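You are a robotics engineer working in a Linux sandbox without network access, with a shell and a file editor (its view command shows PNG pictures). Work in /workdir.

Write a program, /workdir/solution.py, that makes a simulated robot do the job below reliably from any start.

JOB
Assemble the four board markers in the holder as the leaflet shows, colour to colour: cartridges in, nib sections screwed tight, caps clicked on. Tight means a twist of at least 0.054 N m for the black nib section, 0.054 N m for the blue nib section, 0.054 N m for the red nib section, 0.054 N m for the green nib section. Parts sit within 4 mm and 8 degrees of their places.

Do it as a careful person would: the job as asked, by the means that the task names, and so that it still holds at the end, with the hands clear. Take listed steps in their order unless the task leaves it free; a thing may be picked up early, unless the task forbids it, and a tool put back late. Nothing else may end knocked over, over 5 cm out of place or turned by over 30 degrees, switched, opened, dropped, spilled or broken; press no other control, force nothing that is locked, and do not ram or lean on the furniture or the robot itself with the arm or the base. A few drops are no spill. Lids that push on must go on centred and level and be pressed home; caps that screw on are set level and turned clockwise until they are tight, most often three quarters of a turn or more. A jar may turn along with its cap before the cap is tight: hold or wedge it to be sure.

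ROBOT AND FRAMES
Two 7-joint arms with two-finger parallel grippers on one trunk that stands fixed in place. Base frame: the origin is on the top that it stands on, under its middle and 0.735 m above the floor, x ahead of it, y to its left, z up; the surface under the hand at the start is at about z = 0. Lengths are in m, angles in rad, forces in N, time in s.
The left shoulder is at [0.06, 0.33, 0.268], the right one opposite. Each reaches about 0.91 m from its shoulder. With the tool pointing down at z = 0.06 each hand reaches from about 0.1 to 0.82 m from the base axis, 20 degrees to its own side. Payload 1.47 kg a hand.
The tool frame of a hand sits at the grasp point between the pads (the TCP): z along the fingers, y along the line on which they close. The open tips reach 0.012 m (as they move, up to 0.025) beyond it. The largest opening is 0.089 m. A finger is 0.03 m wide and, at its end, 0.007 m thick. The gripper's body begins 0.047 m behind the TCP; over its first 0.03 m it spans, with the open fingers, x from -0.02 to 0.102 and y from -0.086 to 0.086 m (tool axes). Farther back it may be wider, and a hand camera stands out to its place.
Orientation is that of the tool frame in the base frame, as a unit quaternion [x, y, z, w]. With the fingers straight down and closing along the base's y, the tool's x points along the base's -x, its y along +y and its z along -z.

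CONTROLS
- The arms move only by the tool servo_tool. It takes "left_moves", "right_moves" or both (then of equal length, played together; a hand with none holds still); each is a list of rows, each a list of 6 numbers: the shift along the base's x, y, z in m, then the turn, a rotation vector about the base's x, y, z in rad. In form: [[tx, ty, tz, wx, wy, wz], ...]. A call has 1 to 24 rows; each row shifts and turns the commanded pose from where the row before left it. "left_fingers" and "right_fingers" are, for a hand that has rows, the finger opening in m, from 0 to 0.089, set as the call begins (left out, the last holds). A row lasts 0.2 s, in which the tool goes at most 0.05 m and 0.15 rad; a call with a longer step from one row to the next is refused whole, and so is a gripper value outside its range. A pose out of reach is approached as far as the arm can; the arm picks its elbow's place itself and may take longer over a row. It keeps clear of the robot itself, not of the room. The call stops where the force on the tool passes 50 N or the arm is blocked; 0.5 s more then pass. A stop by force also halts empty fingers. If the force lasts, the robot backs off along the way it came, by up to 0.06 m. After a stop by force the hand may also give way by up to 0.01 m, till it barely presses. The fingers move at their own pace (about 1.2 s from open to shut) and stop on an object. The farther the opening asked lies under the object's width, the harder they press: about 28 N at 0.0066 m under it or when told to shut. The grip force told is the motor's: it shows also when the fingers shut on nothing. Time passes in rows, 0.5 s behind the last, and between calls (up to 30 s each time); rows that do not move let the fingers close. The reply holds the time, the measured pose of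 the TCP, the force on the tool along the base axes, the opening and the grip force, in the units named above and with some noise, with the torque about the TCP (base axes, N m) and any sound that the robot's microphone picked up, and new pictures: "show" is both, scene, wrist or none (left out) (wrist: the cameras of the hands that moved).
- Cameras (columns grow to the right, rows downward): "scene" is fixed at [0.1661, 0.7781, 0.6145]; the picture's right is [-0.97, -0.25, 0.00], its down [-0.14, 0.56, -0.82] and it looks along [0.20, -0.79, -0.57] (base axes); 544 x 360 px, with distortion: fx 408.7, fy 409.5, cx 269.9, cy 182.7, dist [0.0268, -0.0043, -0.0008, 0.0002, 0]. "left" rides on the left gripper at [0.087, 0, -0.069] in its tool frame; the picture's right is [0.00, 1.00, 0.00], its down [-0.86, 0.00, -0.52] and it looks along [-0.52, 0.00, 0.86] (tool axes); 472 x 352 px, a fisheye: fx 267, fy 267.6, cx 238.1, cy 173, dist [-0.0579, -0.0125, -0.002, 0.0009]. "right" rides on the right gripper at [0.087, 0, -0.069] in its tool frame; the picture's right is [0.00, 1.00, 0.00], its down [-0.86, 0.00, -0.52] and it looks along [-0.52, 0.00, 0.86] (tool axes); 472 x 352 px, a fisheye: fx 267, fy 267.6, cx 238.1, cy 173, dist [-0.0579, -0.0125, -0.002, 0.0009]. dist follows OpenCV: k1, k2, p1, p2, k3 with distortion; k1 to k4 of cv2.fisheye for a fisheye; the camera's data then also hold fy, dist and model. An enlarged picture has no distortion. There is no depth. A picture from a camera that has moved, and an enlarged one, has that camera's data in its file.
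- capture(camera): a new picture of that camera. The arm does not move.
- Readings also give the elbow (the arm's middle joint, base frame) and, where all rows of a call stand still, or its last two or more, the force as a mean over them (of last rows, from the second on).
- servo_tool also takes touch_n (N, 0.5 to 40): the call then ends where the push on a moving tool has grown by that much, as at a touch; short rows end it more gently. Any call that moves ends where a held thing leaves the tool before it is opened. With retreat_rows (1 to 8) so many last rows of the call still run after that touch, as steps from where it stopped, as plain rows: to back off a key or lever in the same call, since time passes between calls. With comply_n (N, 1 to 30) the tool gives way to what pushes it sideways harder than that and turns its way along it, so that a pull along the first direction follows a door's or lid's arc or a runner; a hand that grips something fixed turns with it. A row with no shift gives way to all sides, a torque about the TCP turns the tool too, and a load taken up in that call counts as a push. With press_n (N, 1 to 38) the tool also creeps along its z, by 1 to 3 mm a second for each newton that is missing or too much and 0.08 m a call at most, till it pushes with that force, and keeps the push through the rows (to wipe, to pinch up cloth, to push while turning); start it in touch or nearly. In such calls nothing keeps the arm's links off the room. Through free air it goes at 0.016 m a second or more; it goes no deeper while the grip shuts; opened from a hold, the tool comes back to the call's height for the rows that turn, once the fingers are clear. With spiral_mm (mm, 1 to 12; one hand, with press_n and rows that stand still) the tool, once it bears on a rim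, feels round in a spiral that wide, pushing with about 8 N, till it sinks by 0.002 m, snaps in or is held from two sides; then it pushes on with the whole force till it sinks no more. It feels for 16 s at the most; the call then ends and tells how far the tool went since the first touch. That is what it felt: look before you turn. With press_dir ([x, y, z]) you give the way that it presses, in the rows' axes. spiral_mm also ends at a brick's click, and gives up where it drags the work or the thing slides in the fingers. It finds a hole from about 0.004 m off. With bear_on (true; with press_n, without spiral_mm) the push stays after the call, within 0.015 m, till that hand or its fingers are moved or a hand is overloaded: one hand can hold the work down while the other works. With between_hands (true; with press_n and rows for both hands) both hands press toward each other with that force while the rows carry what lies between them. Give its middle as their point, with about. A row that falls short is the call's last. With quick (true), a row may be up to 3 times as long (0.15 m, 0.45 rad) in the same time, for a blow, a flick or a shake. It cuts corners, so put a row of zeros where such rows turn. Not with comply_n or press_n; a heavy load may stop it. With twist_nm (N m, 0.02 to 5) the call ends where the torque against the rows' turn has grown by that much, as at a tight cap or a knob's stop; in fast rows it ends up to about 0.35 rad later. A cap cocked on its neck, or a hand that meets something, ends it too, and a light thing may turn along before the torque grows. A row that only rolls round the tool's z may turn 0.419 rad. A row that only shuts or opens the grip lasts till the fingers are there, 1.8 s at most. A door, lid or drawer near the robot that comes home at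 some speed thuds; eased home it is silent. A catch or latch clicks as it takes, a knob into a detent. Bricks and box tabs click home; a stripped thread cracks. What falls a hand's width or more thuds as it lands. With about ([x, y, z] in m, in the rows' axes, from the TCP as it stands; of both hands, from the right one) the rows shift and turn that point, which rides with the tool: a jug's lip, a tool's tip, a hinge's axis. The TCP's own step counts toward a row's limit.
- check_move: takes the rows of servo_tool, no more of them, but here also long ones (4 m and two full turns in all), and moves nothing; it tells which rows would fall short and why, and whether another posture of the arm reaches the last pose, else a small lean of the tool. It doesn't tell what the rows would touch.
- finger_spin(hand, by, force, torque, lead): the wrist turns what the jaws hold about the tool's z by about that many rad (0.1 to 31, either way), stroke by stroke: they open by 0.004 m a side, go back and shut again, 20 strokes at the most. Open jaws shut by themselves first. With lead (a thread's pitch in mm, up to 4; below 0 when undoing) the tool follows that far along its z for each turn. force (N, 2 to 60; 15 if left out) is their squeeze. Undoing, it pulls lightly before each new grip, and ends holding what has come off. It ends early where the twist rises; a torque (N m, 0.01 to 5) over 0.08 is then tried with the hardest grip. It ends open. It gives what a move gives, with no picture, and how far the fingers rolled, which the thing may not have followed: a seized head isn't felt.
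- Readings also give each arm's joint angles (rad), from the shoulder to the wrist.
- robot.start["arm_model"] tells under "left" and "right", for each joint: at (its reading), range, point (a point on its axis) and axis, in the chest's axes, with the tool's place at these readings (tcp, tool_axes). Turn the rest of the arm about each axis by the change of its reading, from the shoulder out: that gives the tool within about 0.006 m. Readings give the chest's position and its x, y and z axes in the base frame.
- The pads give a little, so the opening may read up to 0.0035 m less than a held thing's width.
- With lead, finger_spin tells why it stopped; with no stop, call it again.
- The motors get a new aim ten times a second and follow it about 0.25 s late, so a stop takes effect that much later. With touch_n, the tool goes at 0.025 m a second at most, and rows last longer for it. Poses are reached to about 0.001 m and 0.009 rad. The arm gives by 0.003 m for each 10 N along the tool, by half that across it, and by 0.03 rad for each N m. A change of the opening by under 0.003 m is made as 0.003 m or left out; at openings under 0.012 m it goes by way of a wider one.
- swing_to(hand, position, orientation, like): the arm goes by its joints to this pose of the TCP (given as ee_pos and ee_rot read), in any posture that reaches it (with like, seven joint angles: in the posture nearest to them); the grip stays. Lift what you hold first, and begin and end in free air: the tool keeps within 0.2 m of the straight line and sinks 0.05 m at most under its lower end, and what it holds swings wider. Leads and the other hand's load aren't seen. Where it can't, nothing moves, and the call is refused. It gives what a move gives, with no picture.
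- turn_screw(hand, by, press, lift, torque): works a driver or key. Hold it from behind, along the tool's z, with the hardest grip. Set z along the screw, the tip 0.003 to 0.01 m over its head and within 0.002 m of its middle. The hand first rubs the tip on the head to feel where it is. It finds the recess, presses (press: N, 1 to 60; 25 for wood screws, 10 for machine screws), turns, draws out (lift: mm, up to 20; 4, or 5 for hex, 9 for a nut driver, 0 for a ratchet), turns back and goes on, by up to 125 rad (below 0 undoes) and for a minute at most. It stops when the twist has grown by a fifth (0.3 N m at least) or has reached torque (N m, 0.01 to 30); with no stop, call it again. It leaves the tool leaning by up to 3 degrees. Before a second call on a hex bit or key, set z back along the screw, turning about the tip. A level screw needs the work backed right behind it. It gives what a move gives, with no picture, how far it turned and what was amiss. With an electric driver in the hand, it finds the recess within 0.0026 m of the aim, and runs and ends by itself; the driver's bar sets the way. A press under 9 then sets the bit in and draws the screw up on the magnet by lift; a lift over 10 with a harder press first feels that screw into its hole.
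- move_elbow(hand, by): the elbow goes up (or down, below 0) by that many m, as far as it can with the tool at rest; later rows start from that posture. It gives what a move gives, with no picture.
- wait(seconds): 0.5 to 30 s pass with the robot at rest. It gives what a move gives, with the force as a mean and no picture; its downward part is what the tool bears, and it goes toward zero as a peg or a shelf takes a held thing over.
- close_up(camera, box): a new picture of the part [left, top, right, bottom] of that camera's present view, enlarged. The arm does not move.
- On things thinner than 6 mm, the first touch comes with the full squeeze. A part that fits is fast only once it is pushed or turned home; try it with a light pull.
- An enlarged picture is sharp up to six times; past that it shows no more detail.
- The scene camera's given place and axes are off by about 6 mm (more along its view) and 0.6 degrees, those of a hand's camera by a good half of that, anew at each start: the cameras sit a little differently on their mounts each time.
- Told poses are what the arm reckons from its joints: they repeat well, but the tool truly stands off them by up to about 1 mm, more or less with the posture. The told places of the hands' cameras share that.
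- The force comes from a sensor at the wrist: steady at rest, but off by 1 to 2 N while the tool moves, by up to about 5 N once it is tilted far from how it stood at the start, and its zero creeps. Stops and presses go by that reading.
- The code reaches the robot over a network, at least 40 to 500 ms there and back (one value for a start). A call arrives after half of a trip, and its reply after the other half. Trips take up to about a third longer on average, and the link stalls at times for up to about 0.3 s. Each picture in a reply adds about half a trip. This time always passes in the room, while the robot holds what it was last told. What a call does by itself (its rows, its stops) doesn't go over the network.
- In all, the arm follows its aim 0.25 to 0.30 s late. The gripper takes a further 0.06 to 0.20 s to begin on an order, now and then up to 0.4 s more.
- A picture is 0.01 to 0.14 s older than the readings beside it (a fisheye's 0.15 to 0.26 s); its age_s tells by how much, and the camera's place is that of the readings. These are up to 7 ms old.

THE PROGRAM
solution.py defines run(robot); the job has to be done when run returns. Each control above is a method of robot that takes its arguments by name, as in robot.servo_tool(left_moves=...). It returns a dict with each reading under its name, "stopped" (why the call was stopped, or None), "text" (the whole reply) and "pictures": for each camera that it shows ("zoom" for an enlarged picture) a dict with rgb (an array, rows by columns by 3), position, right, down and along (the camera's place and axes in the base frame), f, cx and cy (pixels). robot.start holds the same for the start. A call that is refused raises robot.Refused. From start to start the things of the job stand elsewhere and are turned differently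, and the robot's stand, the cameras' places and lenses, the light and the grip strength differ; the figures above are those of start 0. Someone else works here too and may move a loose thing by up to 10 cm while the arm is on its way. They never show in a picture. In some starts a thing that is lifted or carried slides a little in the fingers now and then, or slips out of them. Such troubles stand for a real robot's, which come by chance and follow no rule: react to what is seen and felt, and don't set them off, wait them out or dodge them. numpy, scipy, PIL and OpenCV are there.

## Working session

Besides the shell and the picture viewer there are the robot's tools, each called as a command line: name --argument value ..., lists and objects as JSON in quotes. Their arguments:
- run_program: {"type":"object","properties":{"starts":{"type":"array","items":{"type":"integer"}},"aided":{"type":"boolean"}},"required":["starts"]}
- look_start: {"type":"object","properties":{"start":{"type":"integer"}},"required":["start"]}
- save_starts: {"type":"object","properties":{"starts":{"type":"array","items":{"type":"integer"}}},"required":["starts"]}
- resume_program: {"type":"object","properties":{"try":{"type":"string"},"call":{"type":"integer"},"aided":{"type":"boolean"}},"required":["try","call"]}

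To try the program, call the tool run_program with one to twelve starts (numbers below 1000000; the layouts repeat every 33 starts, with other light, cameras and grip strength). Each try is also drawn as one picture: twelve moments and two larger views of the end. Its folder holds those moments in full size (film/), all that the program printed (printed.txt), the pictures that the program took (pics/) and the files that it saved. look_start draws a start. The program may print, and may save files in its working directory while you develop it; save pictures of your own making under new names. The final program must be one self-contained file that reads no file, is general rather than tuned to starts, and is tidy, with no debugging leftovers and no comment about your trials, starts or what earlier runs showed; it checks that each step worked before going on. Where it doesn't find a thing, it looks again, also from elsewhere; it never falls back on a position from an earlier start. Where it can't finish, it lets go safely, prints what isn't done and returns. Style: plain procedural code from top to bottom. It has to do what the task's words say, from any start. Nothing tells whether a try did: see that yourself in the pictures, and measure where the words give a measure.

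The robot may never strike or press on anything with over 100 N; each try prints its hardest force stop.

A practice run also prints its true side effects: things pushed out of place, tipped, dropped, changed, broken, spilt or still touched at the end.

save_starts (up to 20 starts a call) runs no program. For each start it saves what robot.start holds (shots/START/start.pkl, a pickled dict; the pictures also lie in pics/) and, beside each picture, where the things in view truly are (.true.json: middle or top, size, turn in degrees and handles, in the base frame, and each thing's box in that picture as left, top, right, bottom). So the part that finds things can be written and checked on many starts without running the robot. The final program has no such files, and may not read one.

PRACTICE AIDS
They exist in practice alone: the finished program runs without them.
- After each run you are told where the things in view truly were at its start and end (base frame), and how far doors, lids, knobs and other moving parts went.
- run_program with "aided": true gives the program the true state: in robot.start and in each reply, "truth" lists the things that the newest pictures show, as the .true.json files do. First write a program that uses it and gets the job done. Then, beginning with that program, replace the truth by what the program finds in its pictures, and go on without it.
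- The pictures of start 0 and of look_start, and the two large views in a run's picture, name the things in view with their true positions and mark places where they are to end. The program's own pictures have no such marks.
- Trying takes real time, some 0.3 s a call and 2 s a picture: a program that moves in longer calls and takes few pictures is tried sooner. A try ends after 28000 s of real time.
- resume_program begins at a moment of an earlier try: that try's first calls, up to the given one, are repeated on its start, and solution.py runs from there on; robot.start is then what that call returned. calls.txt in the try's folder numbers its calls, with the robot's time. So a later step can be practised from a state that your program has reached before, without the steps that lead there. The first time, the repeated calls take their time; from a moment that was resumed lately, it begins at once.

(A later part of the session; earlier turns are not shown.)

View /workdir/tmp/lay.png

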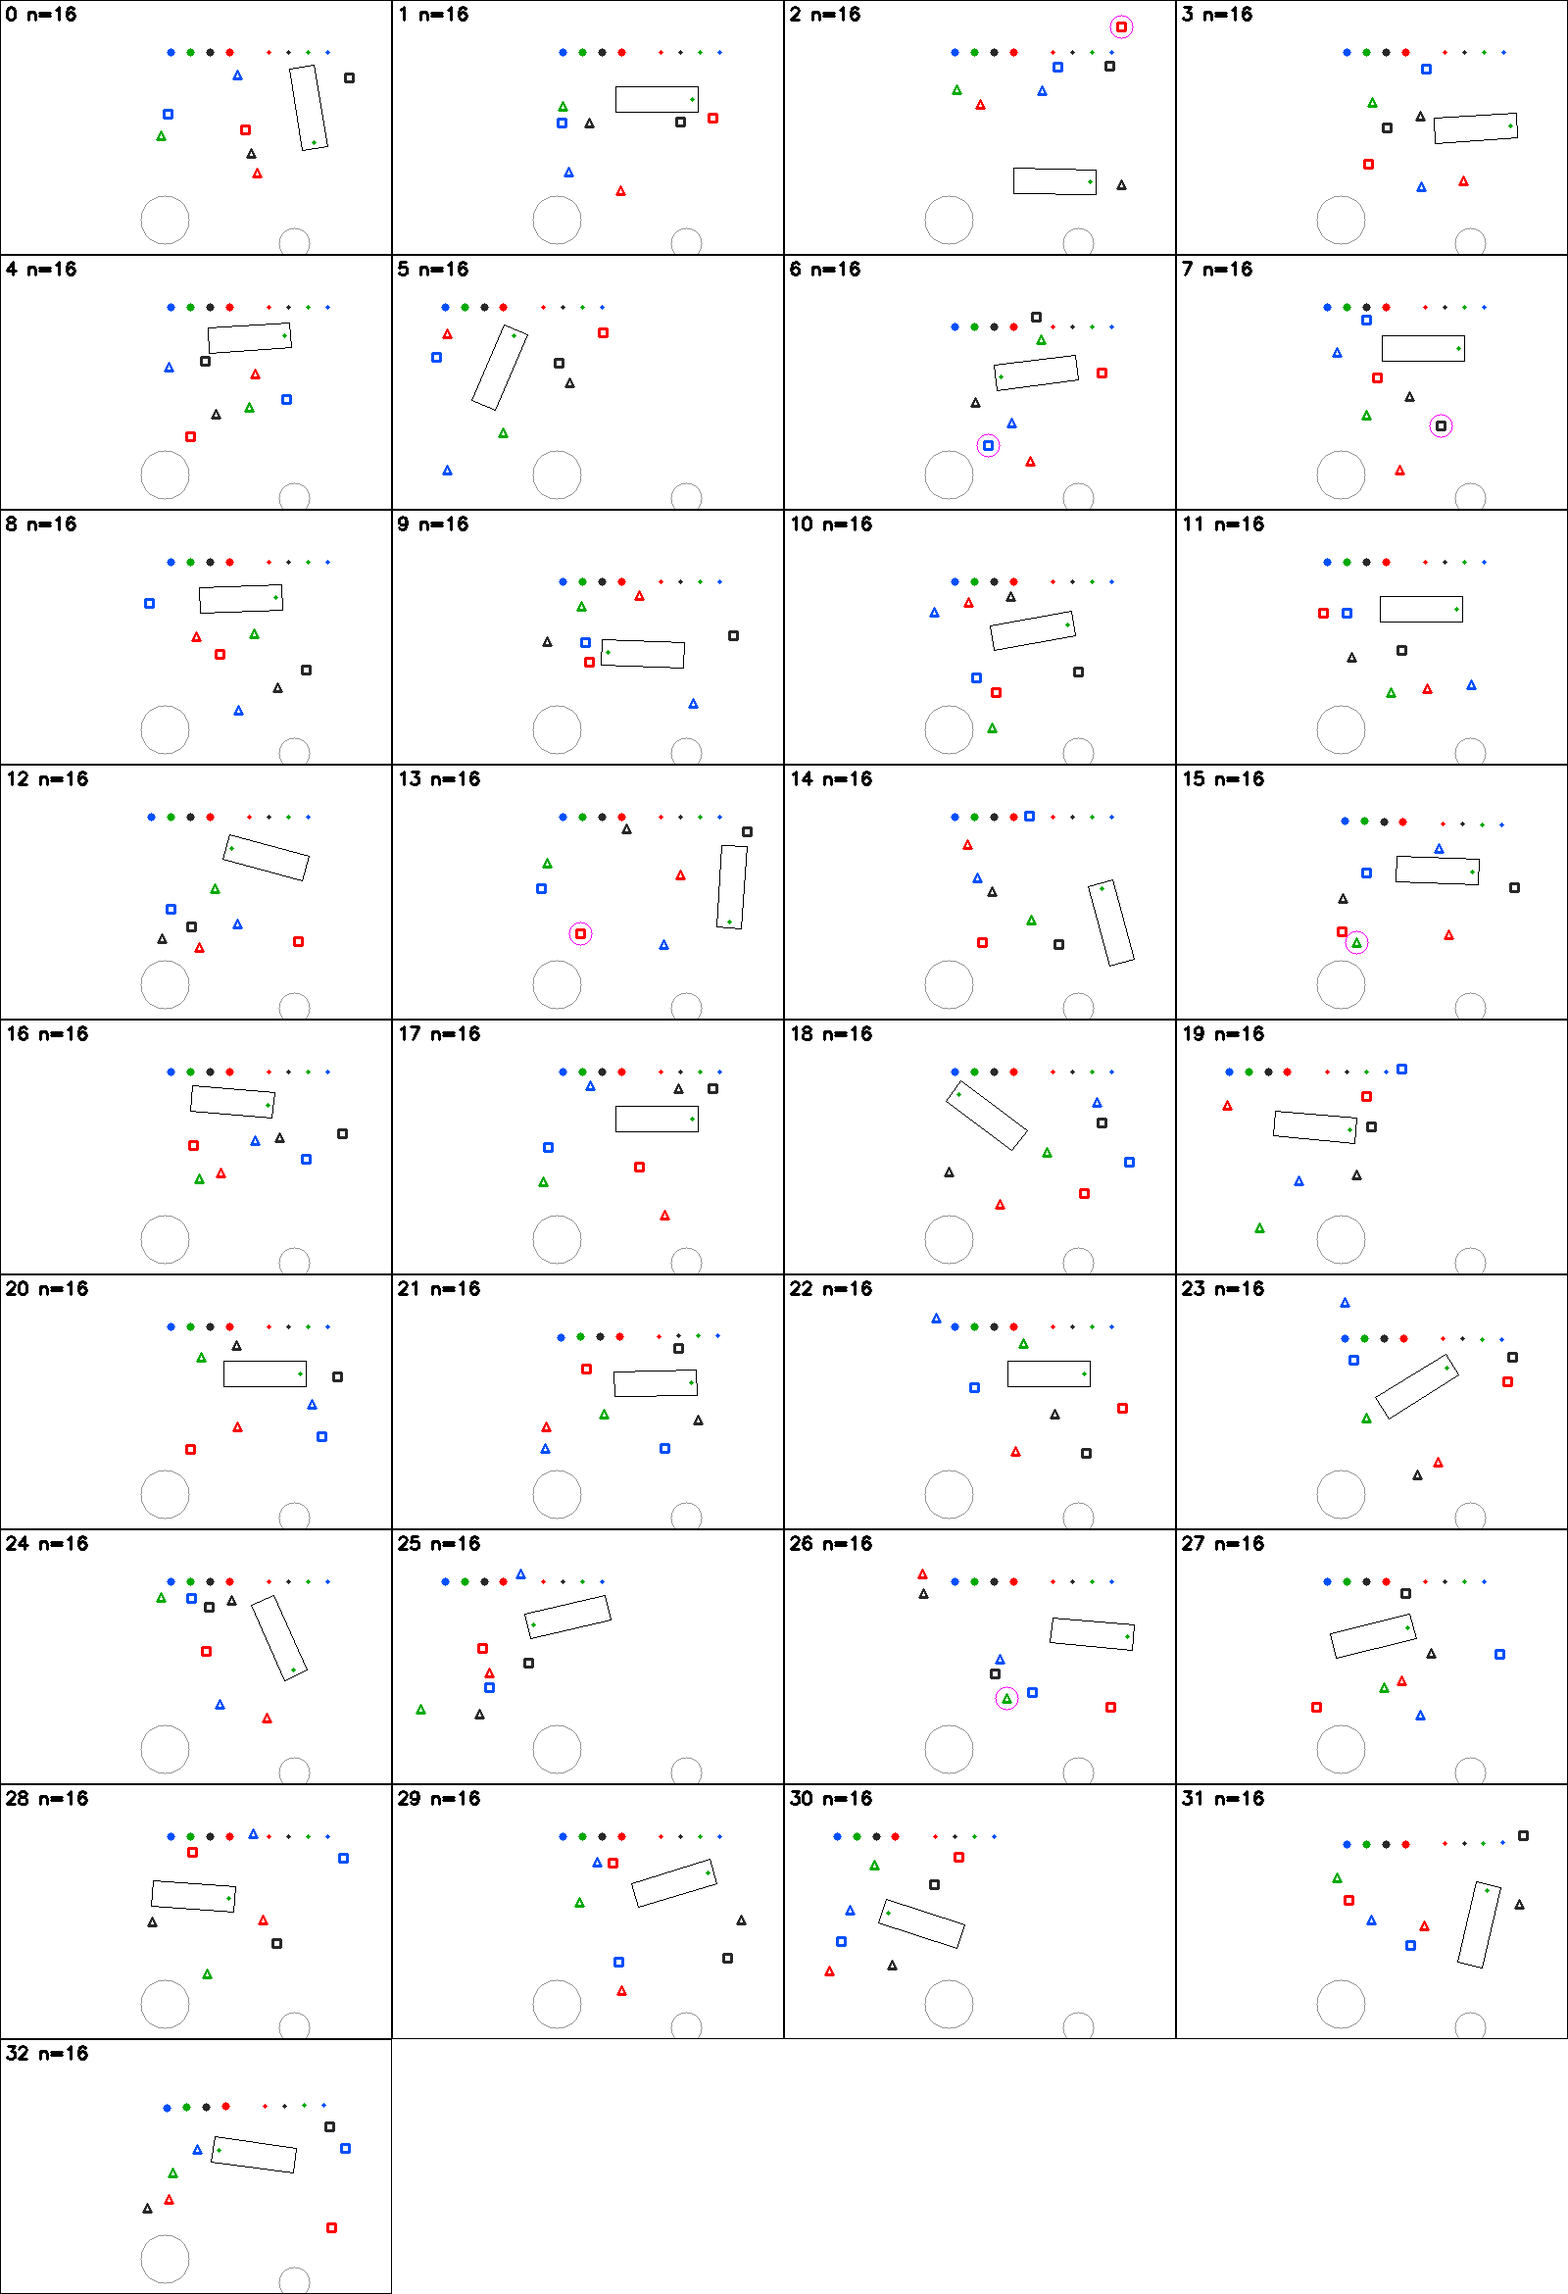

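```bash
cd /workdir; cat > solution.py <<'E'
import numpy as np, cv2
def run(robot):
    def sv(n,r,k='zoom'):
        cv2.imwrite(n+'.png', r['pictures'][k]['rgb'][:,:,::-1]); print(n, r['pictures'][k]['rgb'].shape, {a:b for a,b in r['pictures'][k].items() if a!='rgb'})
    sv('a',robot.close_up(camera='scene',box=[200,0,400,130]))
    sv('b',robot.close_up(camera='scene',box=[200,0,300,70]))
    sv('c',robot.close_up(camera='scene',box=[280,0,380,70]))
    sv('d',robot.close_up(camera='scene',box=[200,45,300,115]))
    sv('e',robot.close_up(camera='scene',box=[230,125,330,185]))
    sv('f',robot.close_up(camera='scene',box=[190,85,290,145]))
    sv('g',robot.close_up(camera='scene',box=[285,85,385,145]))
    print([t['name'] for t in robot.start['truth']])
    print(robot.start['truth'][0])
E
```

```text
(no output)
```

run_program --starts '[10]' --aided true

```text
start 10: the program ran to its end; ended at 1 s after 7 calls; force stops 0; side effects: none; picture: runs/004_start10/film.png
truly, at the start (base frame, m): marker holder middle [0.311, 0.115, 0.024], turned -80.0 degrees; black barrel middle [0.437, 0.215, 0.055], turned -90.0 degrees; black ink cartridge middle [0.437, 0.015, 0.06], turned -90.0 degrees; blue barrel middle [0.437, 0.315, 0.055], turned -90.0 degrees; blue ink cartridge middle [0.437, -0.085, 0.06], turned -90.0 degrees; red barrel middle [0.437, 0.165, 0.055], turned -90.0 degrees; red ink cartridge middle [0.437, 0.065, 0.06], turned -90.0 degrees; green barrel middle [0.437, 0.265, 0.055], turned -90.0 degrees; green ink cartridge middle [0.437, -0.035, 0.06], turned -90.0 degrees; black nib section middle [0.398, 0.171, 0.017], turned -83.0 degrees; black marker cap middle [0.206, -0.002, 0.019], turned -179.0 degrees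; blue nib section middle [0.36, 0.366, 0.017], turned 64.0 degrees; blue marker cap middle [0.192, 0.259, 0.019], turned -106.0 degrees; red nib section middle [0.384, 0.278, 0.017], turned 165.0 degrees; red marker cap middle [0.154, 0.208, 0.019], turned -134.0 degrees; green nib section middle [0.063, 0.218, 0.009], turned 61.0 degrees
truly, at the end (base frame, m): marker holder middle [0.311, 0.115, 0.024], turned -80.0 degrees; black barrel middle [0.437, 0.215, 0.055], turned -90.0 degrees; black ink cartridge middle [0.437, 0.015, 0.06], turned -90.0 degrees; blue barrel middle [0.437, 0.315, 0.055], turned -90.0 degrees; blue ink cartridge middle [0.437, -0.085, 0.06], turned -90.0 degrees; red barrel middle [0.437, 0.165, 0.055], turned -90.0 degrees; red ink cartridge middle [0.437, 0.065, 0.06], turned -90.0 degrees; green barrel middle [0.437, 0.265, 0.055], turned -90.0 degrees; green ink cartridge middle [0.437, -0.035, 0.06], turned -90.0 degrees; black nib section middle [0.398, 0.171, 0.017], turned -83.0 degrees; black marker cap middle [0.206, -0.002, 0.019], turned -179.0 degrees; blue nib section middle [0.36, 0.366, 0.017], turned 64.0 degrees; blue marker cap middle [0.192, 0.259, 0.019], turned -106.0 degrees; red nib section middle [0.384, 0.278, 0.017], turned 165.0 degrees; red marker cap middle [0.154, 0.208, 0.019], turned -134.0 degrees; green nib section middle [0.063, 0.218, 0.009], turned 61.0 degrees
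a (358, 544, 3) {'position': array([0.1092, 0.1191, 0.994 ]), 'right': array([ 0.125 , -0.9922,  0.    ]), 'down': array([-0.984 , -0.124 , -0.1277]), 'along': array([ 0.1267,  0.016 , -0.9918]), 'f': 1028.4, 'cx': 190.3, 'cy': 494.6, 'age_s': 0.021}
b (358, 544, 3) {'position': array([0.1092, 0.1191, 0.994 ]), 'right': array([ 0.125 , -0.9922,  0.    ]), 'down': array([-0.984 , -0.124 , -0.1277]), 'along': array([ 0.1267,  0.016 , -0.9918]), 'f': 1956.4, 'cx': 374.9, 'cy': 939.8, 'age_s': 0.034}
c (358, 544, 3) {'position': array([0.1092, 0.1191, 0.994 ]), 'right': array([ 0.125 , -0.9922,  0.    ]), 'down': array([-0.984 , -0.124 , -0.1277]), 'along': array([ 0.1267,  0.016 , -0.9918]), 'f': 1951.8, 'cx': -37.7, 'cy': 937.6, 'age_s': 0.047}
d (358, 544, 3) {'position': array([0.1092, 0.1191, 0.994 ]), 'right': array([ 0.125 , -0.9922,  0.    ]), 'down': array([-0.984 , -0.124 , -0.1277]), 'along': array([ 0.1267,  0.016 , -0.9918]), 'f': 1947.3, 'cx': 374.5, 'cy': 706.7, 'age_s': 0.037}
e (358, 544, 3) {'position': array([0.1092, 0.1191, 0.994 ]), 'right': array([ 0.125 , -0.9922,  0.    ]), 'down': array([-0.984 , -0.124 , -0.1277]), 'along': array([ 0.1267,  0.016 , -0.9918]), 'f': 2051.0, 'cx': 217.0, 'cy': 329.5, 'age_s': 0.04}
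f (358, 544, 3) {'position': array([0.1092, 0.1191, 0.994 ]), 'right': array([ 0.125 , -0.9922,  0.    ]), 'down': array([-0.984 , -0.124 , -0.1277]), 'along': array([ 0.1267,  0.016 , -0.9918]), 'f': 2052.7, 'cx': 434.5, 'cy': 546.3, 'age_s': 0.029}
g (358, 544, 3) {'position': array([0.1092, 0.1191, 0.994 ]), 'right': array([ 0.125 , -0.9922,  0.    ]), 'down': array([-0.984 , -0.124 , -0.1277]), 'along': array([ 0.1267,  0.016 , -0.9918]), 'f': 2056.1, 'cx': -82.3, 'cy': 546.7, 'age_s': 0.042}
['marker holder', 'black barrel', 'black ink cartridge', 'blue barrel', 'blue ink cartridge', 'red barrel', 'red ink cartridge', 'green barrel', 'green ink cartridge', 'black nib section', 'black marker cap', 'blue nib section', 'blue marker cap', 'red nib section', 'red marker cap', 'green nib section']
{'name': 'marker holder', 'centre': [0.311, 0.115, 0.024], 'size': [0.21, 0.064, 0.032], 'yaw': -80.0, 'tilt': 0, 'foot_top_z': [0.008, 0.04]}
```

```bash
cd /workdir; ls runs/004_start10 runs/004_start10/*; python3 -c "
import cv2,numpy as np
ims=[cv2.imread(f'runs/004_start10/{i}.png') for i in 'bcdefg']
cv2.imwrite('tmp/m.png',np.vstack([np.hstack(ims[i*3:i*3+3]) for i in range(2)]))
"
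```

```text
runs/004_start10/a.png
runs/004_start10/b.png
runs/004_start10/c.png
runs/004_start10/calls.txt
runs/004_start10/d.png
runs/004_start10/e.png
runs/004_start10/f.png
runs/004_start10/film.png
runs/004_start10/g.png
runs/004_start10/printed.txt
runs/004_start10/solution.py

runs/004_start10:
a.png
b.png
c.png
calls.txt
d.png
e.png
f.png
film
film.png
g.png
pics
printed.txt
solution.py

runs/004_start10/film:
00_0s.png
01_0s.png
02_0s.png
03_0s.png
04_0s.png
05_0s.png
06_1s.png
07_1s.png
08_1s.png
09_1s.png
10_1s.png
11_1s.png

runs/004_start10/pics:
000_left.json
000_left.png
000_right.json
000_right.png
000_scene.json
000_scene.png
001_zoom.json
001_zoom.png
002_zoom.json
002_zoom.png
003_zoom.json
003_zoom.png
004_zoom.json
004_zoom.png
005_zoom.json
005_zoom.png
006_zoom.json
006_zoom.png
007_zoom.json
007_zoom.png
```

View /workdir/runs/004_start10/film.png

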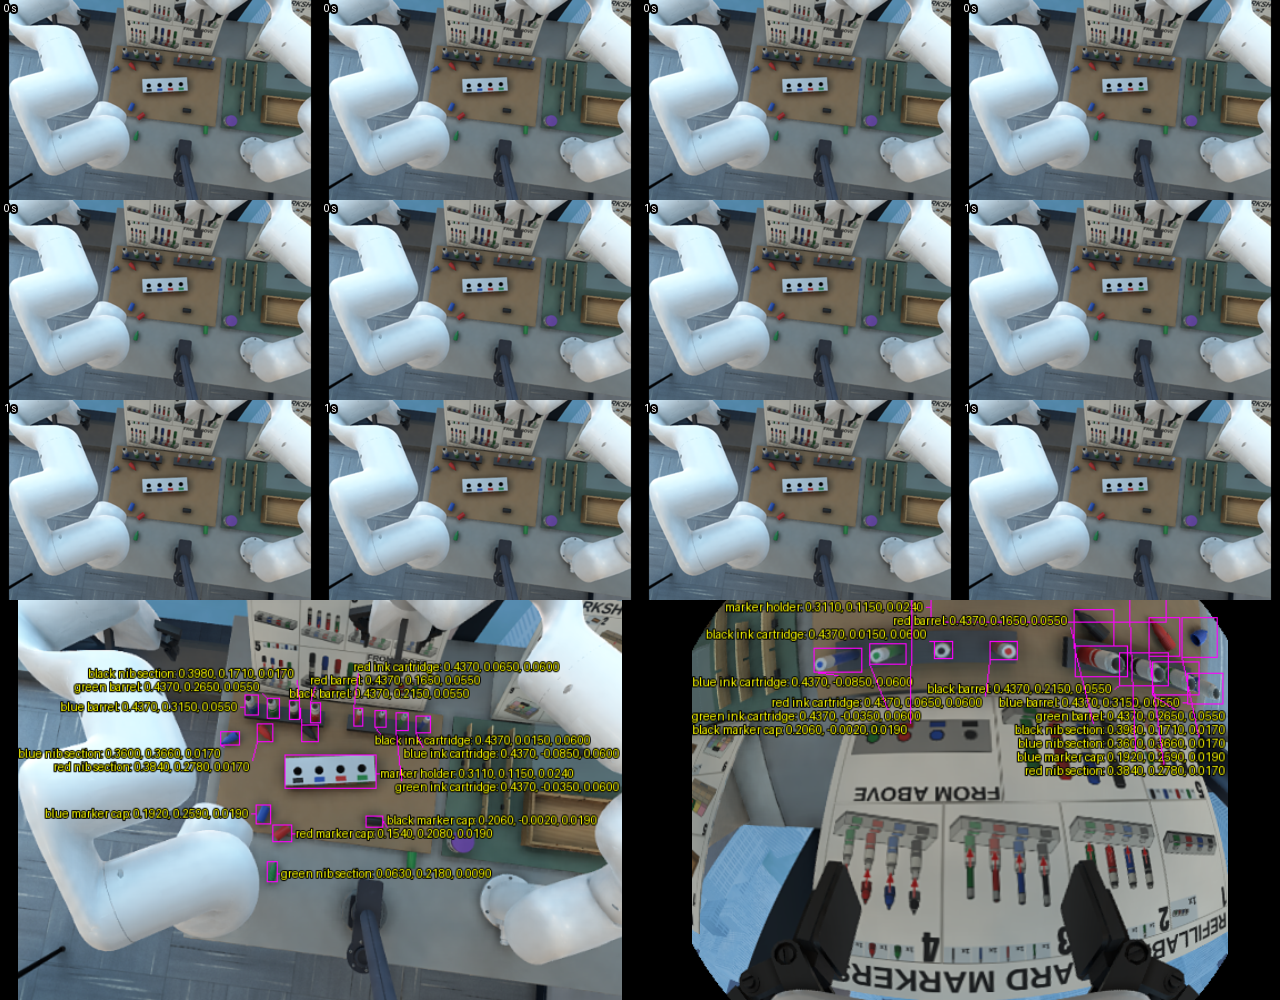

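View /workdir/tmp/m.png

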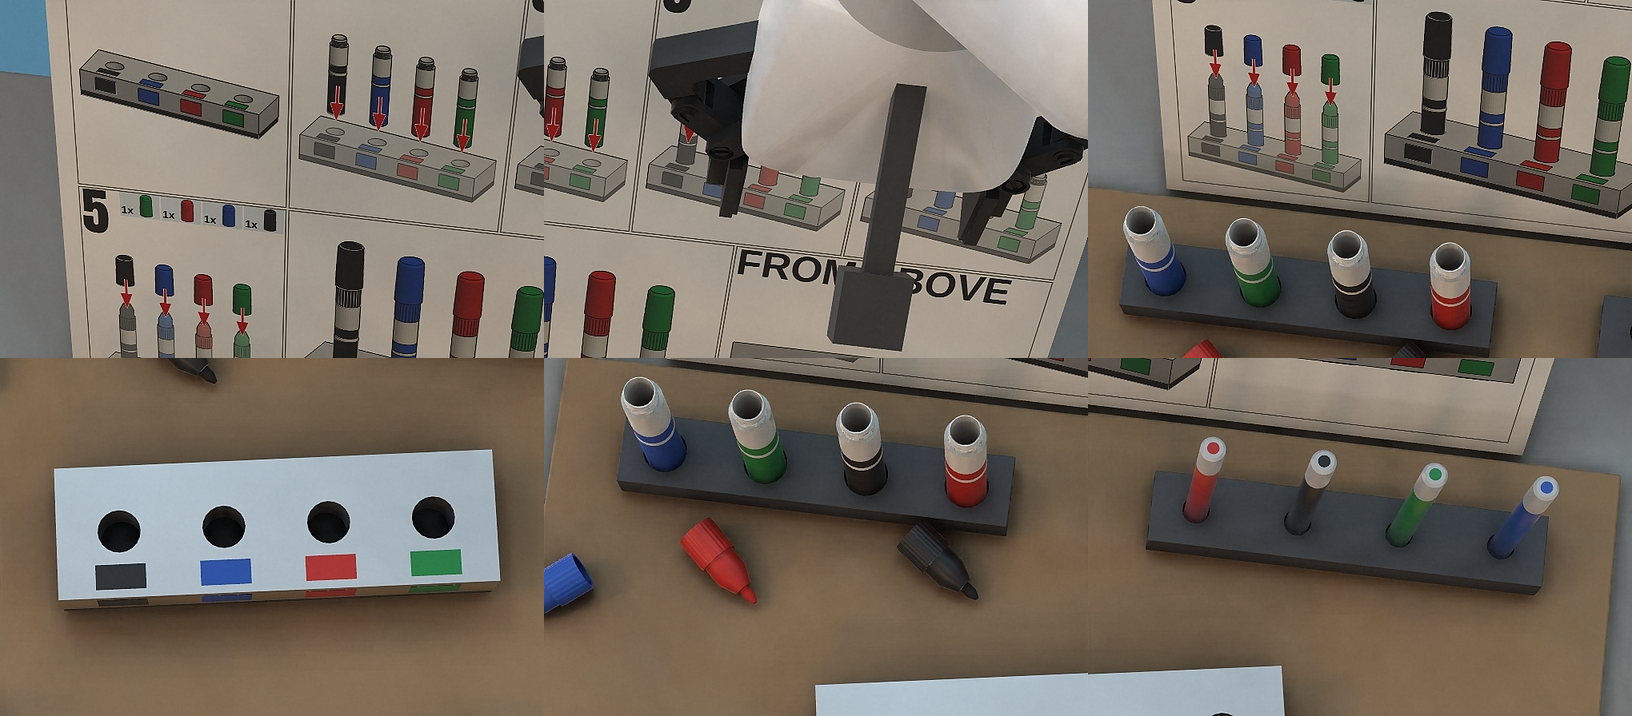

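```bash
cd /workdir; mkdir -p dev; cat > dev/xlib.py <<'E'
import numpy as np, cv2, pickle, time
from scipy.spatial.transform import Rotation as Rot
np.set_printoptions(precision=4, suppress=True, linewidth=160)
S={}
def init(robot):
    S['r']=robot; S['last']=robot.start; S['n']=0
def pose(h):
    l=S['last']; return np.array(l[h+'_ee_pos']), Rot.from_quat(l[h+'_ee_rot']).as_matrix()
def call(name,**k):
    r=getattr(S['r'],name)(**k)
    if 'left_ee_pos' in r: S['last']=r
    return r
def frame(z,x):
    z=np.array(z,float); z/=np.linalg.norm(z); x=np.array(x,float); x=x-z*(x@z); x/=np.linalg.norm(x)
    return np.column_stack([x,np.cross(z,x),z])
def down(a_deg):
    a=np.radians(a_deg); return frame([0,0,-1],[np.cos(a),np.sin(a),0])
def rep(h,r,tag=''):
    print(tag,'t',r['t'],np.array(r[h+'_ee_pos']),'F',r[h+'_ft_force'],'T',r[h+'_wrist_torque'],'w',r[h+'_grip_width'],r[h+'_grasp_force'],'stop',r['stopped'])
    ex=[l for l in r['text'].split('\n') if not l.startswith(('left_','right_','chest','t:'))]
    if ex: print('    ',' | '.join(ex)[:600])
def go(h,p=None,R=None,w=None,step=0.045,astep=0.14,**k):
    p0,R0=pose(h)
    p=p0 if p is None else np.array(p,float); R=R0 if R is None else R
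    d=p-p0; rv=Rot.from_matrix(R@R0.T).as_rotvec()
    n=int(max(1,np.ceil(np.linalg.norm(d)/step),np.ceil(np.linalg.norm(rv)/astep)))
    row=list(map(float,np.r_[d,rv]/n))
    while n>0:
        m=min(n,24); n-=m
        a={h+'_moves':[row]*m}
        if w is not None: a[h+'_fingers']=w
        r=call('servo_tool',**a,**k)
        if r['stopped']: break
    return r
def rel(h,d,n=1,w=None,rv=(0,0,0),**k):
    a={h+'_moves':[list(map(float,np.r_[d,rv]/n))]*n}
    if w is not None: a[h+'_fingers']=w
    return call('servo_tool',**a,**k)
def grip(h,w): return rel(h,[0,0,0],w=w)
def snap(cam,name,box=None):
    r=S['r'].capture(camera=cam) if box is None else S['r'].close_up(camera=cam,box=[int(b) for b in box])
    p=r['pictures'][cam if box is None else 'zoom']
    cv2.imwrite(name+'.png',p['rgb'][:,:,::-1])
    pickle.dump({'pic':p,'last':{k:v for k,v in S['last'].items() if k!='pictures'},'truth':r.get('truth')},open(name+'.pkl','wb'))
    return r
def truth(r=None):
    return {t['name']:t for t in (r or S['r'].start).get('truth',[])}
E
cat > dev/x.sh <<'E'
#!/bin/bash
# usage: dev/x.sh < experiment
cd /workdir; cat dev/xlib.py - > solution.py
E
cat > dev/mont.py <<'E'
import sys,cv2,numpy as np
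cols=int(sys.argv[1]); fs=sys.argv[2:]
ims=[cv2.imread(f) for f in fs]
H=max(i.shape[0] for i in ims); W=max(i.shape[1] for i in ims)
out=[]
for f,i in zip(fs,ims):
    c=np.zeros((H,W,3),np.uint8); c[:i.shape[0],:i.shape[1]]=i
    cv2.putText(c,f.split('/')[-1][:-4],(4,14),0,.5,(0,255,255),1); out.append(c)
while len(out)%cols: out.append(np.zeros((H,W,3),np.uint8))
cv2.imwrite('/workdir/tmp/m.png',np.vstack([np.hstack(out[i:i+cols]) for i in range(0,len(out),cols)]))
E
chmod +x dev/x.sh
dev/x.sh <<'E'
def run(robot):
    init(robot); t0=time.time()
    rep('right',go('right',[0.35,-0.33,0.35]))
    rep('left',go('left',[0.36,0.12,0.30],frame([0.5,0,-0.86],[-1,0,0])))
    snap('left','a0')
    snap('scene','s1',[120,0,420,200])
    rep('left',go('left',[0.33,0.12,0.30],frame([1,0,-0.1],[0,0,1])))
    snap('left','a1')
    snap('left','a2',[100,20,240,125]);snap('left','a3',[230,20,370,125])
    snap('scene','s2',[120,0,420,200])
    rep('left',go('left',[0.33,0.115,0.20],down(180)))
    snap('left','a4')
    rep('left',go('left',[0.38,0.115,0.10],down(180)))
    snap('left','a5')
    snap('left','a6',[136,0,336,150])
    print(time.time()-t0)
E
```

```text
(no output)
```

```bash
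cd /workdir; dev/x.sh <<'E'
def run(robot):
    init(robot); t0=time.time()
    rep('right',go('right',[0.35,-0.33,0.35]))
    rep('left',go('left',[0.40,0.12,0.25],frame([0.7,0,-0.7],[-1,0,0])))
    snap('left','a0')
    snap('left','a2',[100,20,240,125]);snap('left','a3',[230,20,370,125])
    snap('scene','s1',[120,0,420,200])
    rep('left',go('left',[0.33,0.115,0.20],down(180)))
    snap('left','a4')
    rep('left',go('left',[0.39,0.115,0.13],down(180)))
    snap('left','a5')
    snap('left','a6',[156,0,316,120])
    rep('left',go('left',[0.30,0.14,0.08],frame([0.5,0,-0.86],[1,0,0]).dot(np.eye(3)) if False else down(180)))
    snap('left','a7')
    rep('left',grip('left',0.02))
    snap('left','a8')
    print(time.time()-t0)
E
```

```text
(no output)
```

run_program --starts '[10]' --aided true

```text
start 10: the program ran to its end; ended at 13 s after 15 calls; force stops 0; side effects: none; picture: runs/005_start10/film.png
truly, at the start (base frame, m): marker holder middle [0.311, 0.115, 0.024], turned -80.0 degrees; black barrel middle [0.437, 0.215, 0.055], turned -90.0 degrees; black ink cartridge middle [0.437, 0.015, 0.06], turned -90.0 degrees; blue barrel middle [0.437, 0.315, 0.055], turned -90.0 degrees; blue ink cartridge middle [0.437, -0.085, 0.06], turned -90.0 degrees; red barrel middle [0.437, 0.165, 0.055], turned -90.0 degrees; red ink cartridge middle [0.437, 0.065, 0.06], turned -90.0 degrees; green barrel middle [0.437, 0.265, 0.055], turned -90.0 degrees; green ink cartridge middle [0.437, -0.035, 0.06], turned -90.0 degrees; black nib section middle [0.398, 0.171, 0.017], turned -83.0 degrees; black marker cap middle [0.206, -0.002, 0.019], turned -179.0 degrees; blue nib section middle [0.36, 0.366, 0.017], turned 64.0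 degrees; blue marker cap middle [0.192, 0.259, 0.019], turned -106.0 degrees; red nib section middle [0.384, 0.278, 0.017], turned 165.0 degrees; red marker cap middle [0.154, 0.208, 0.019], turned -134.0 degrees; green nib section middle [0.063, 0.218, 0.009], turned 61.0 degrees
truly, at the end (base frame, m): marker holder middle [0.311, 0.115, 0.024], turned -80.0 degrees; black barrel middle [0.437, 0.215, 0.055], turned -90.0 degrees; black ink cartridge middle [0.437, 0.015, 0.06], turned -90.0 degrees; blue barrel middle [0.437, 0.315, 0.055], turned -90.0 degrees; blue ink cartridge middle [0.437, -0.085, 0.06], turned -90.0 degrees; red barrel middle [0.437, 0.165, 0.055], turned -90.0 degrees; red ink cartridge middle [0.437, 0.065, 0.06], turned -90.0 degrees; green barrel middle [0.437, 0.265, 0.055], turned -90.0 degrees; green ink cartridge middle [0.437, -0.035, 0.06], turned -90.0 degrees; black nib section middle [0.398, 0.171, 0.017], turned -83.0 degrees; black marker cap middle [0.206, -0.002, 0.019], turned -179.0 degrees; blue nib section middle [0.36, 0.366, 0.017], turned 64.0 degrees; blue marker cap middle [0.192, 0.259, 0.019], turned -106.0 degrees; red nib section middle [0.384, 0.278, 0.017], turned 165.0 degrees; red marker cap middle [0.154, 0.208, 0.019], turned -134.0 degrees; green nib section middle [0.063, 0.218, 0.009], turned 61.0 degrees
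 t 3.2 [ 0.3509 -0.3289  0.3499] F [0.0, 0.0, 0.0] T [0.0, 0.01, 0.0] w 0.0888 0.0 stop None
     right joints allow a turn about the tool's z of: [6.283, -1.396]
 t 5.4 [0.3993 0.12   0.2497] F [-1.2, -0.1, -1.1] T [0.02, -0.24, 0.02] w 0.0888 0.1 stop None
     left joints allow a turn about the tool's z of: [6.283, 0.0]
 t 8.0 [0.3304 0.1146 0.1999] F [0.1, 0.0, -0.1] T [0.0, 0.01, 0.0] w 0.0888 0.0 stop None
     left joints allow a turn about the tool's z of: [6.283, 0.0]
 t 9.6 [0.3904 0.1157 0.1301] F [-0.1, 0.2, 0.3] T [-0.02, -0.02, 0.0] w 0.0888 0.0 stop None
     left joints allow a turn about the tool's z of: [6.283, 0.0]
 t 11.2 [0.3004 0.1402 0.0805] F [-0.3, 0.1, 0.1] T [-0.01, -0.04, 0.0] w 0.0888 0.1 stop None
     left joints allow a turn about the tool's z of: [6.283, 0.0]
 t 13.2 [0.3005 0.14   0.0804] F [0.0, -0.3, 0.2] T [0.04, 0.0, 0.0] w 0.02 0.0 stop None
     left joints allow a turn about the tool's z of: [6.283, 0.0]
6.994755029678345
```

```bash
cd /workdir; d=$(ls -d runs/* | tail -1); python3 dev/mont.py 3 $d/{a0,a2,a3,s1,a4,a5,a6,a7,a8}.png
```

```text
(no output)
```

View /workdir/tmp/m.png

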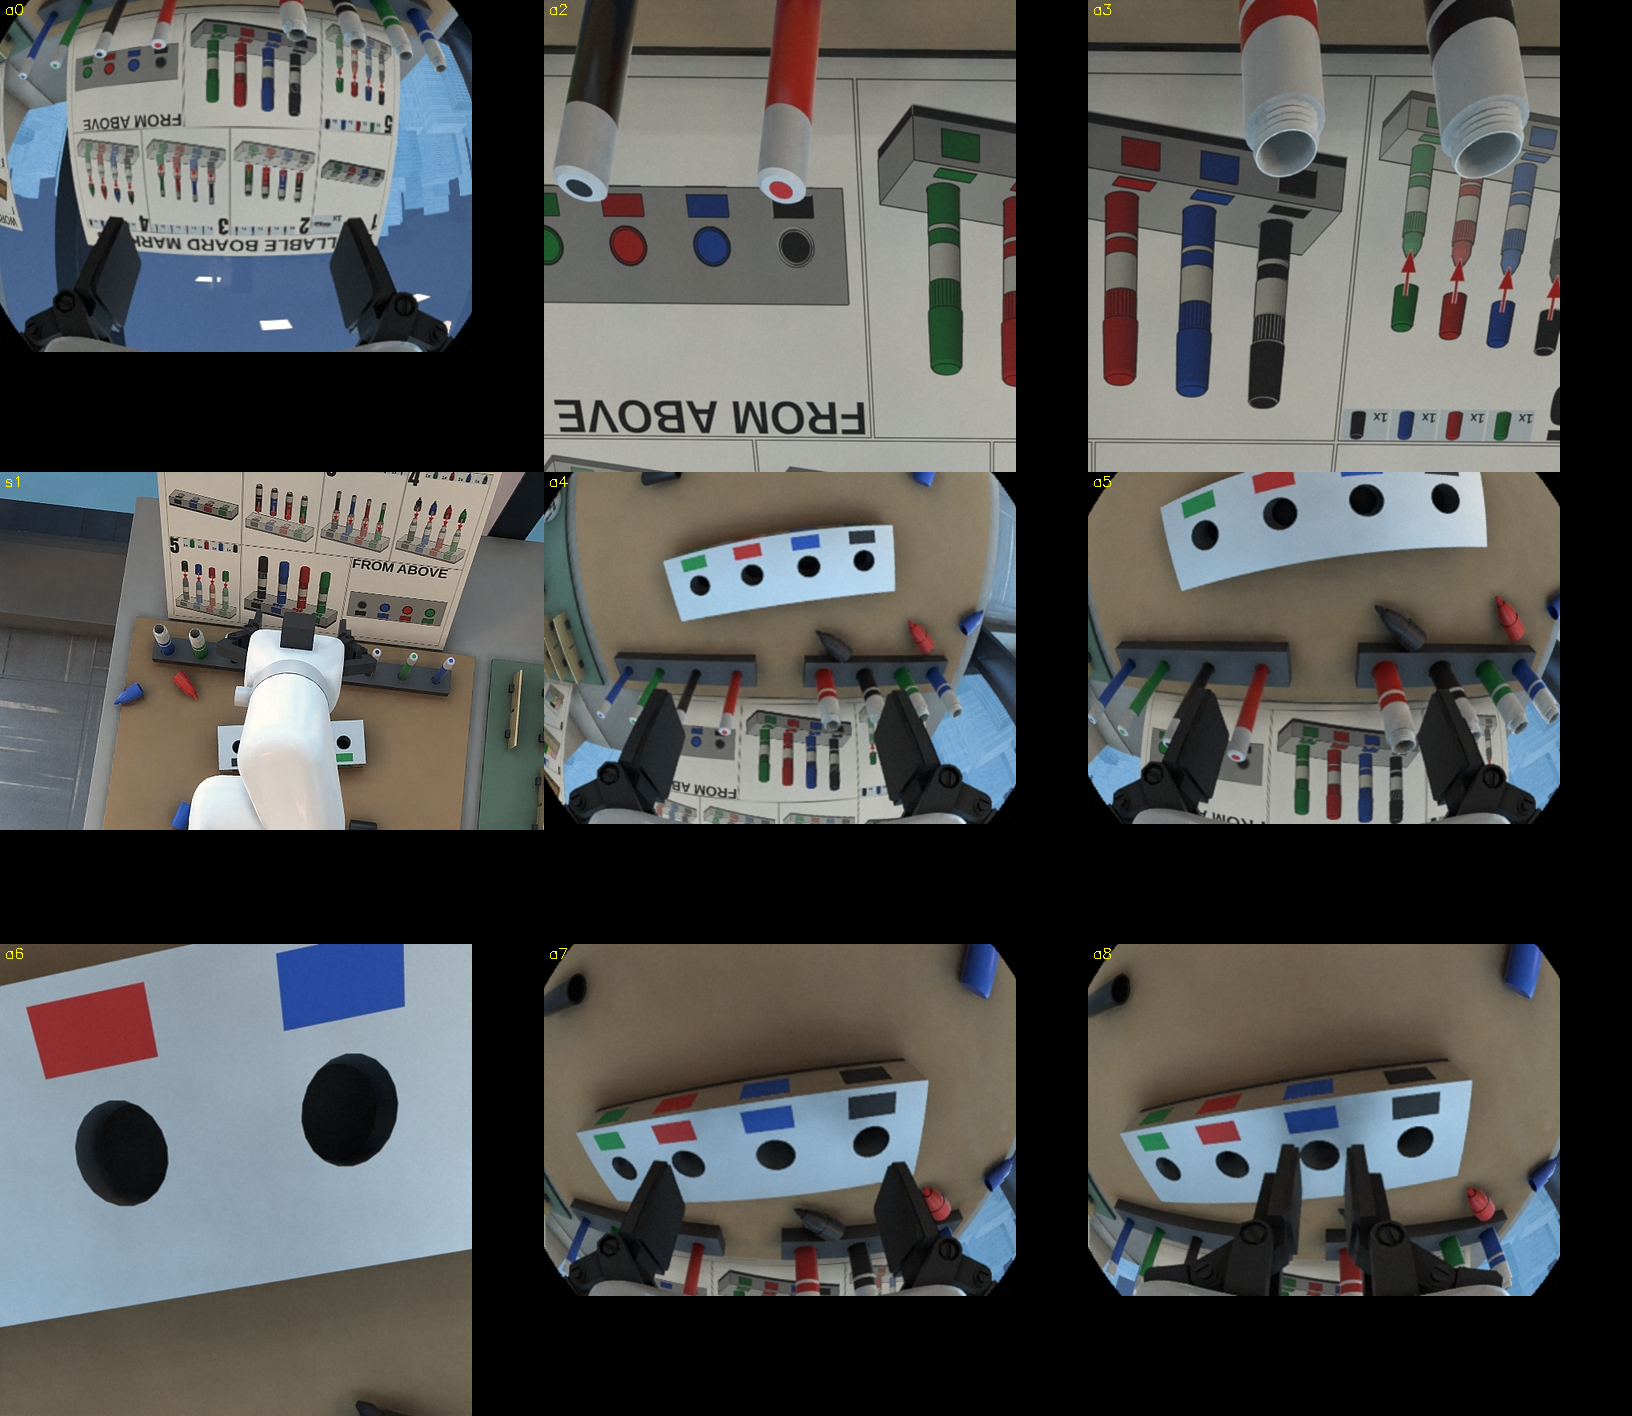

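```bash
cd /workdir; dev/x.sh <<'E'
def run(robot):
    init(robot); t0=time.time()
    h='left'
    rep('right',go('right',[0.35,-0.33,0.35]))
    go(h,[0.45,0.10,0.25],frame([0.45,0,-0.86],[-1,0,0]))
    snap(h,'a0'); snap(h,'a1',[120,120,260,250]); snap(h,'a2',[220,120,360,250])
    go(h,[0.25,0.12,0.25],down(180))
    for w in (0.06,0.04,0.03,0.02,0.0):
        go(h,[0.25,0.12,0.04],down(180),w=w); grip(h,w)
        rep(h,rel(h,[0,0,-0.03],n=10,touch_n=2),'touch %g'%w)
        rel(h,[0,0,0.01])
    go(h,[0.25,0.12,0.2],w=0.036)
    rep(h,go(h,[0.487,0.215,0.16],down(180)))
    snap(h,'b0')
    rep(h,go(h,[0.487,0.215,0.09],step=0.02))
    rep(h,grip(h,0.015),'grip')
    snap(h,'b1')
    rep(h,rel(h,[0,0,0.01],n=4),'lift')
    rep(h,rel(h,[0,0,0.06],n=4),'lift')
    r=snap(h,'b2'); print(truth(r).get('black barrel'))
    rep(h,go(h,[0.367,0.15,0.16]))
    rep(h,go(h,[0.367,0.15,0.128]))
    r=snap(h,'b3'); print(truth(r).get('black barrel'))
    snap(h,'b4',[176,100,296,220])
    for i in range(14):
        r=rel(h,[0,0,-0.003],n=1,touch_n=8); rep(h,r,'down')
        if r['stopped']: break
    r=snap(h,'b5'); print(truth(r).get('black barrel'))
    print(time.time()-t0)
E
```

```text
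(no output)
```

run_program --starts '[1]' --aided true

```text
start 1: the program ran to its end; ended at 55 s after 54 calls; force stops 0; side effects: marker black barrel is still touched; picture: runs/006_start1/film.png
truly, at the start (base frame, m): marker holder middle [0.367, 0.075, 0.024], turned -90.0 degrees; black barrel middle [0.487, 0.215, 0.055], turned -90.0 degrees; black ink cartridge middle [0.487, 0.015, 0.06], turned -90.0 degrees; blue barrel middle [0.487, 0.315, 0.055], turned -90.0 degrees; blue ink cartridge middle [0.487, -0.085, 0.06], turned -90.0 degrees; red barrel middle [0.487, 0.165, 0.055], turned -90.0 degrees; red ink cartridge middle [0.487, 0.065, 0.06], turned -90.0 degrees; green barrel middle [0.487, 0.265, 0.055], turned -90.0 degrees; green ink cartridge middle [0.487, -0.035, 0.06], turned -90.0 degrees; black nib section middle [0.306, 0.247, 0.017], turned 110.0 degrees; black marker cap middle [0.309, 0.013, 0.019], turned -73.0 degrees; blue nib section middle [0.181, 0.3, 0.009], turned -170.0 degrees; blue marker cap middle [0.307, 0.316, 0.019], turned -105.0 degrees; red nib section middle [0.133, 0.166, 0.009], turned -84.0 degrees; red marker cap middle [0.318, -0.068, 0.019], turned -72.0 degrees; green nib section middle [0.349, 0.313, 0.017], turned -40.0 degrees
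truly, at the end (base frame, m): marker holder middle [0.367, 0.075, 0.024], turned -90.0 degrees; black barrel middle [0.368, 0.149, 0.06], turned -90.0 degrees; black ink cartridge middle [0.487, 0.015, 0.06], turned -90.0 degrees; blue barrel middle [0.487, 0.315, 0.055], turned -90.0 degrees; blue ink cartridge middle [0.487, -0.085, 0.06], turned -90.0 degrees; red barrel middle [0.487, 0.165, 0.055], turned -90.0 degrees; red ink cartridge middle [0.487, 0.065, 0.06], turned -90.0 degrees; green barrel middle [0.487, 0.265, 0.055], turned -90.0 degrees; green ink cartridge middle [0.487, -0.035, 0.06], turned -90.0 degrees; black nib section middle [0.306, 0.247, 0.017], turned 110.0 degrees; black marker cap middle [0.309, 0.013, 0.019], turned -73.0 degrees; blue nib section middle [0.181, 0.3, 0.009], turned -170.0 degrees; blue marker cap middle [0.307, 0.316, 0.019], turned -105.0 degrees; red nib section middle [0.133, 0.166, 0.009], turned -84.0 degrees; red marker cap middle [0.318, -0.068, 0.019], turned -72.0 degrees; green nib section middle [0.349, 0.313, 0.017], turned -40.0 degrees
': 0, 'foot_top_z': [0.047, 0.14]}
down t 43.6 [0.3672 0.1499 0.1254] F [0.0, 0.0, 0.0] T [0.0, 0.01, 0.0] w 0.0196 16.2 stop None
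     left joints allow a turn about the tool's z of: [6.283, 0.0]
down t 44.4 [0.3673 0.1497 0.1219] F [0.0, 0.0, -0.1] T [0.0, 0.01, 0.0] w 0.0196 16.1 stop None
     left joints allow a turn about the tool's z of: [6.283, 0.0]
down t 45.3 [0.3672 0.1497 0.1194] F [0.2, -0.1, -0.1] T [0.02, 0.05, 0.0] w 0.0196 17.0 stop None
     left joints allow a turn about the tool's z of: [6.283, 0.0]
down t 46.1 [0.3673 0.1496 0.116 ] F [-0.1, 0.3, -0.2] T [-0.03, -0.02, 0.0] w 0.0196 16.2 stop None
     left joints allow a turn about the tool's z of: [6.283, 0.0]
down t 46.9 [0.3674 0.1499 0.1135] F [0.1, 0.3, 0.3] T [-0.02, 0.02, 0.0] w 0.0196 16.6 stop None
     left joints allow a turn about the tool's z of: [6.283, 0.0]
down t 47.8 [0.3673 0.1496 0.1103] F [0.4, 0.1, 0.0] T [0.0, 0.06, 0.0] w 0.0196 16.3 stop None
     left joints allow a turn about the tool's z of: [6.283, 0.0]
down t 48.6 [0.367  0.1498 0.1072] F [0.2, -0.2, 0.2] T [0.03, 0.03, 0.0] w 0.0196 16.3 stop None
     left joints allow a turn about the tool's z of: [6.283, 0.0]
down t 49.4 [0.3671 0.1499 0.104 ] F [0.2, -0.5, 0.3] T [0.08, 0.04, 0.0] w 0.0196 15.7 stop None
     left joints allow a turn about the tool's z of: [6.283, 0.0]
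down t 50.2 [0.3673 0.1495 0.1008] F [0.1, 0.2, 0.1] T [-0.03, 0.02, 0.0] w 0.0196 16.8 stop None
     left joints allow a turn about the tool's z of: [6.283, 0.0]
down t 51.1 [0.3674 0.1498 0.0985] F [-0.1, 0.2, -0.3] T [-0.03, -0.01, -0.01] w 0.0196 16.2 stop None
     left joints allow a turn about the tool's z of: [6.283, 0.0]
down t 52.0 [0.3674 0.1498 0.0954] F [-0.3, 0.1, 1.2] T [0.02, 0.03, 0.0] w 0.0196 16.2 stop None
     left joints allow a turn about the tool's z of: [6.283, 0.0]
down t 52.8 [0.3676 0.1497 0.0953] F [-2.4, 0.3, 7.8] T [0.03, 0.07, 0.0] w 0.0196 16.4 stop None
     left joints allow a turn about the tool's z of: [6.283, 0.0]
down t 53.6 [0.368  0.1494 0.0947] F [-3.8, 0.8, 13.1] T [0.02, 0.02, 0.0] w 0.0196 16.7 stop None
     left joints allow a turn about the tool's z of: [6.283, 0.0]
down t 54.4 [0.3684 0.1492 0.0925] F [-1.4, 0.8, 13.4] T [0.07, 0.07, 0.0] w 0.0196 17.0 stop None
     left joints allow a turn about the tool's z of: [6.283, -0.175]
{'name': 'black barrel', 'centre': [0.368, 0.149, 0.06], 'size': [0.02, 0.02, 0.093], 'yaw': -90.0, 'tilt': 1, 'foot_top_z': [0.014, 0.107]}
21.431443691253662
```

```bash
cd /workdir; d=$(ls -d runs/* | tail -1); python3 dev/mont.py 3 $d/{a0,a1,a2,b0,b1,b2,b3,b4,b5}.png
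```

```text
(no output)
```

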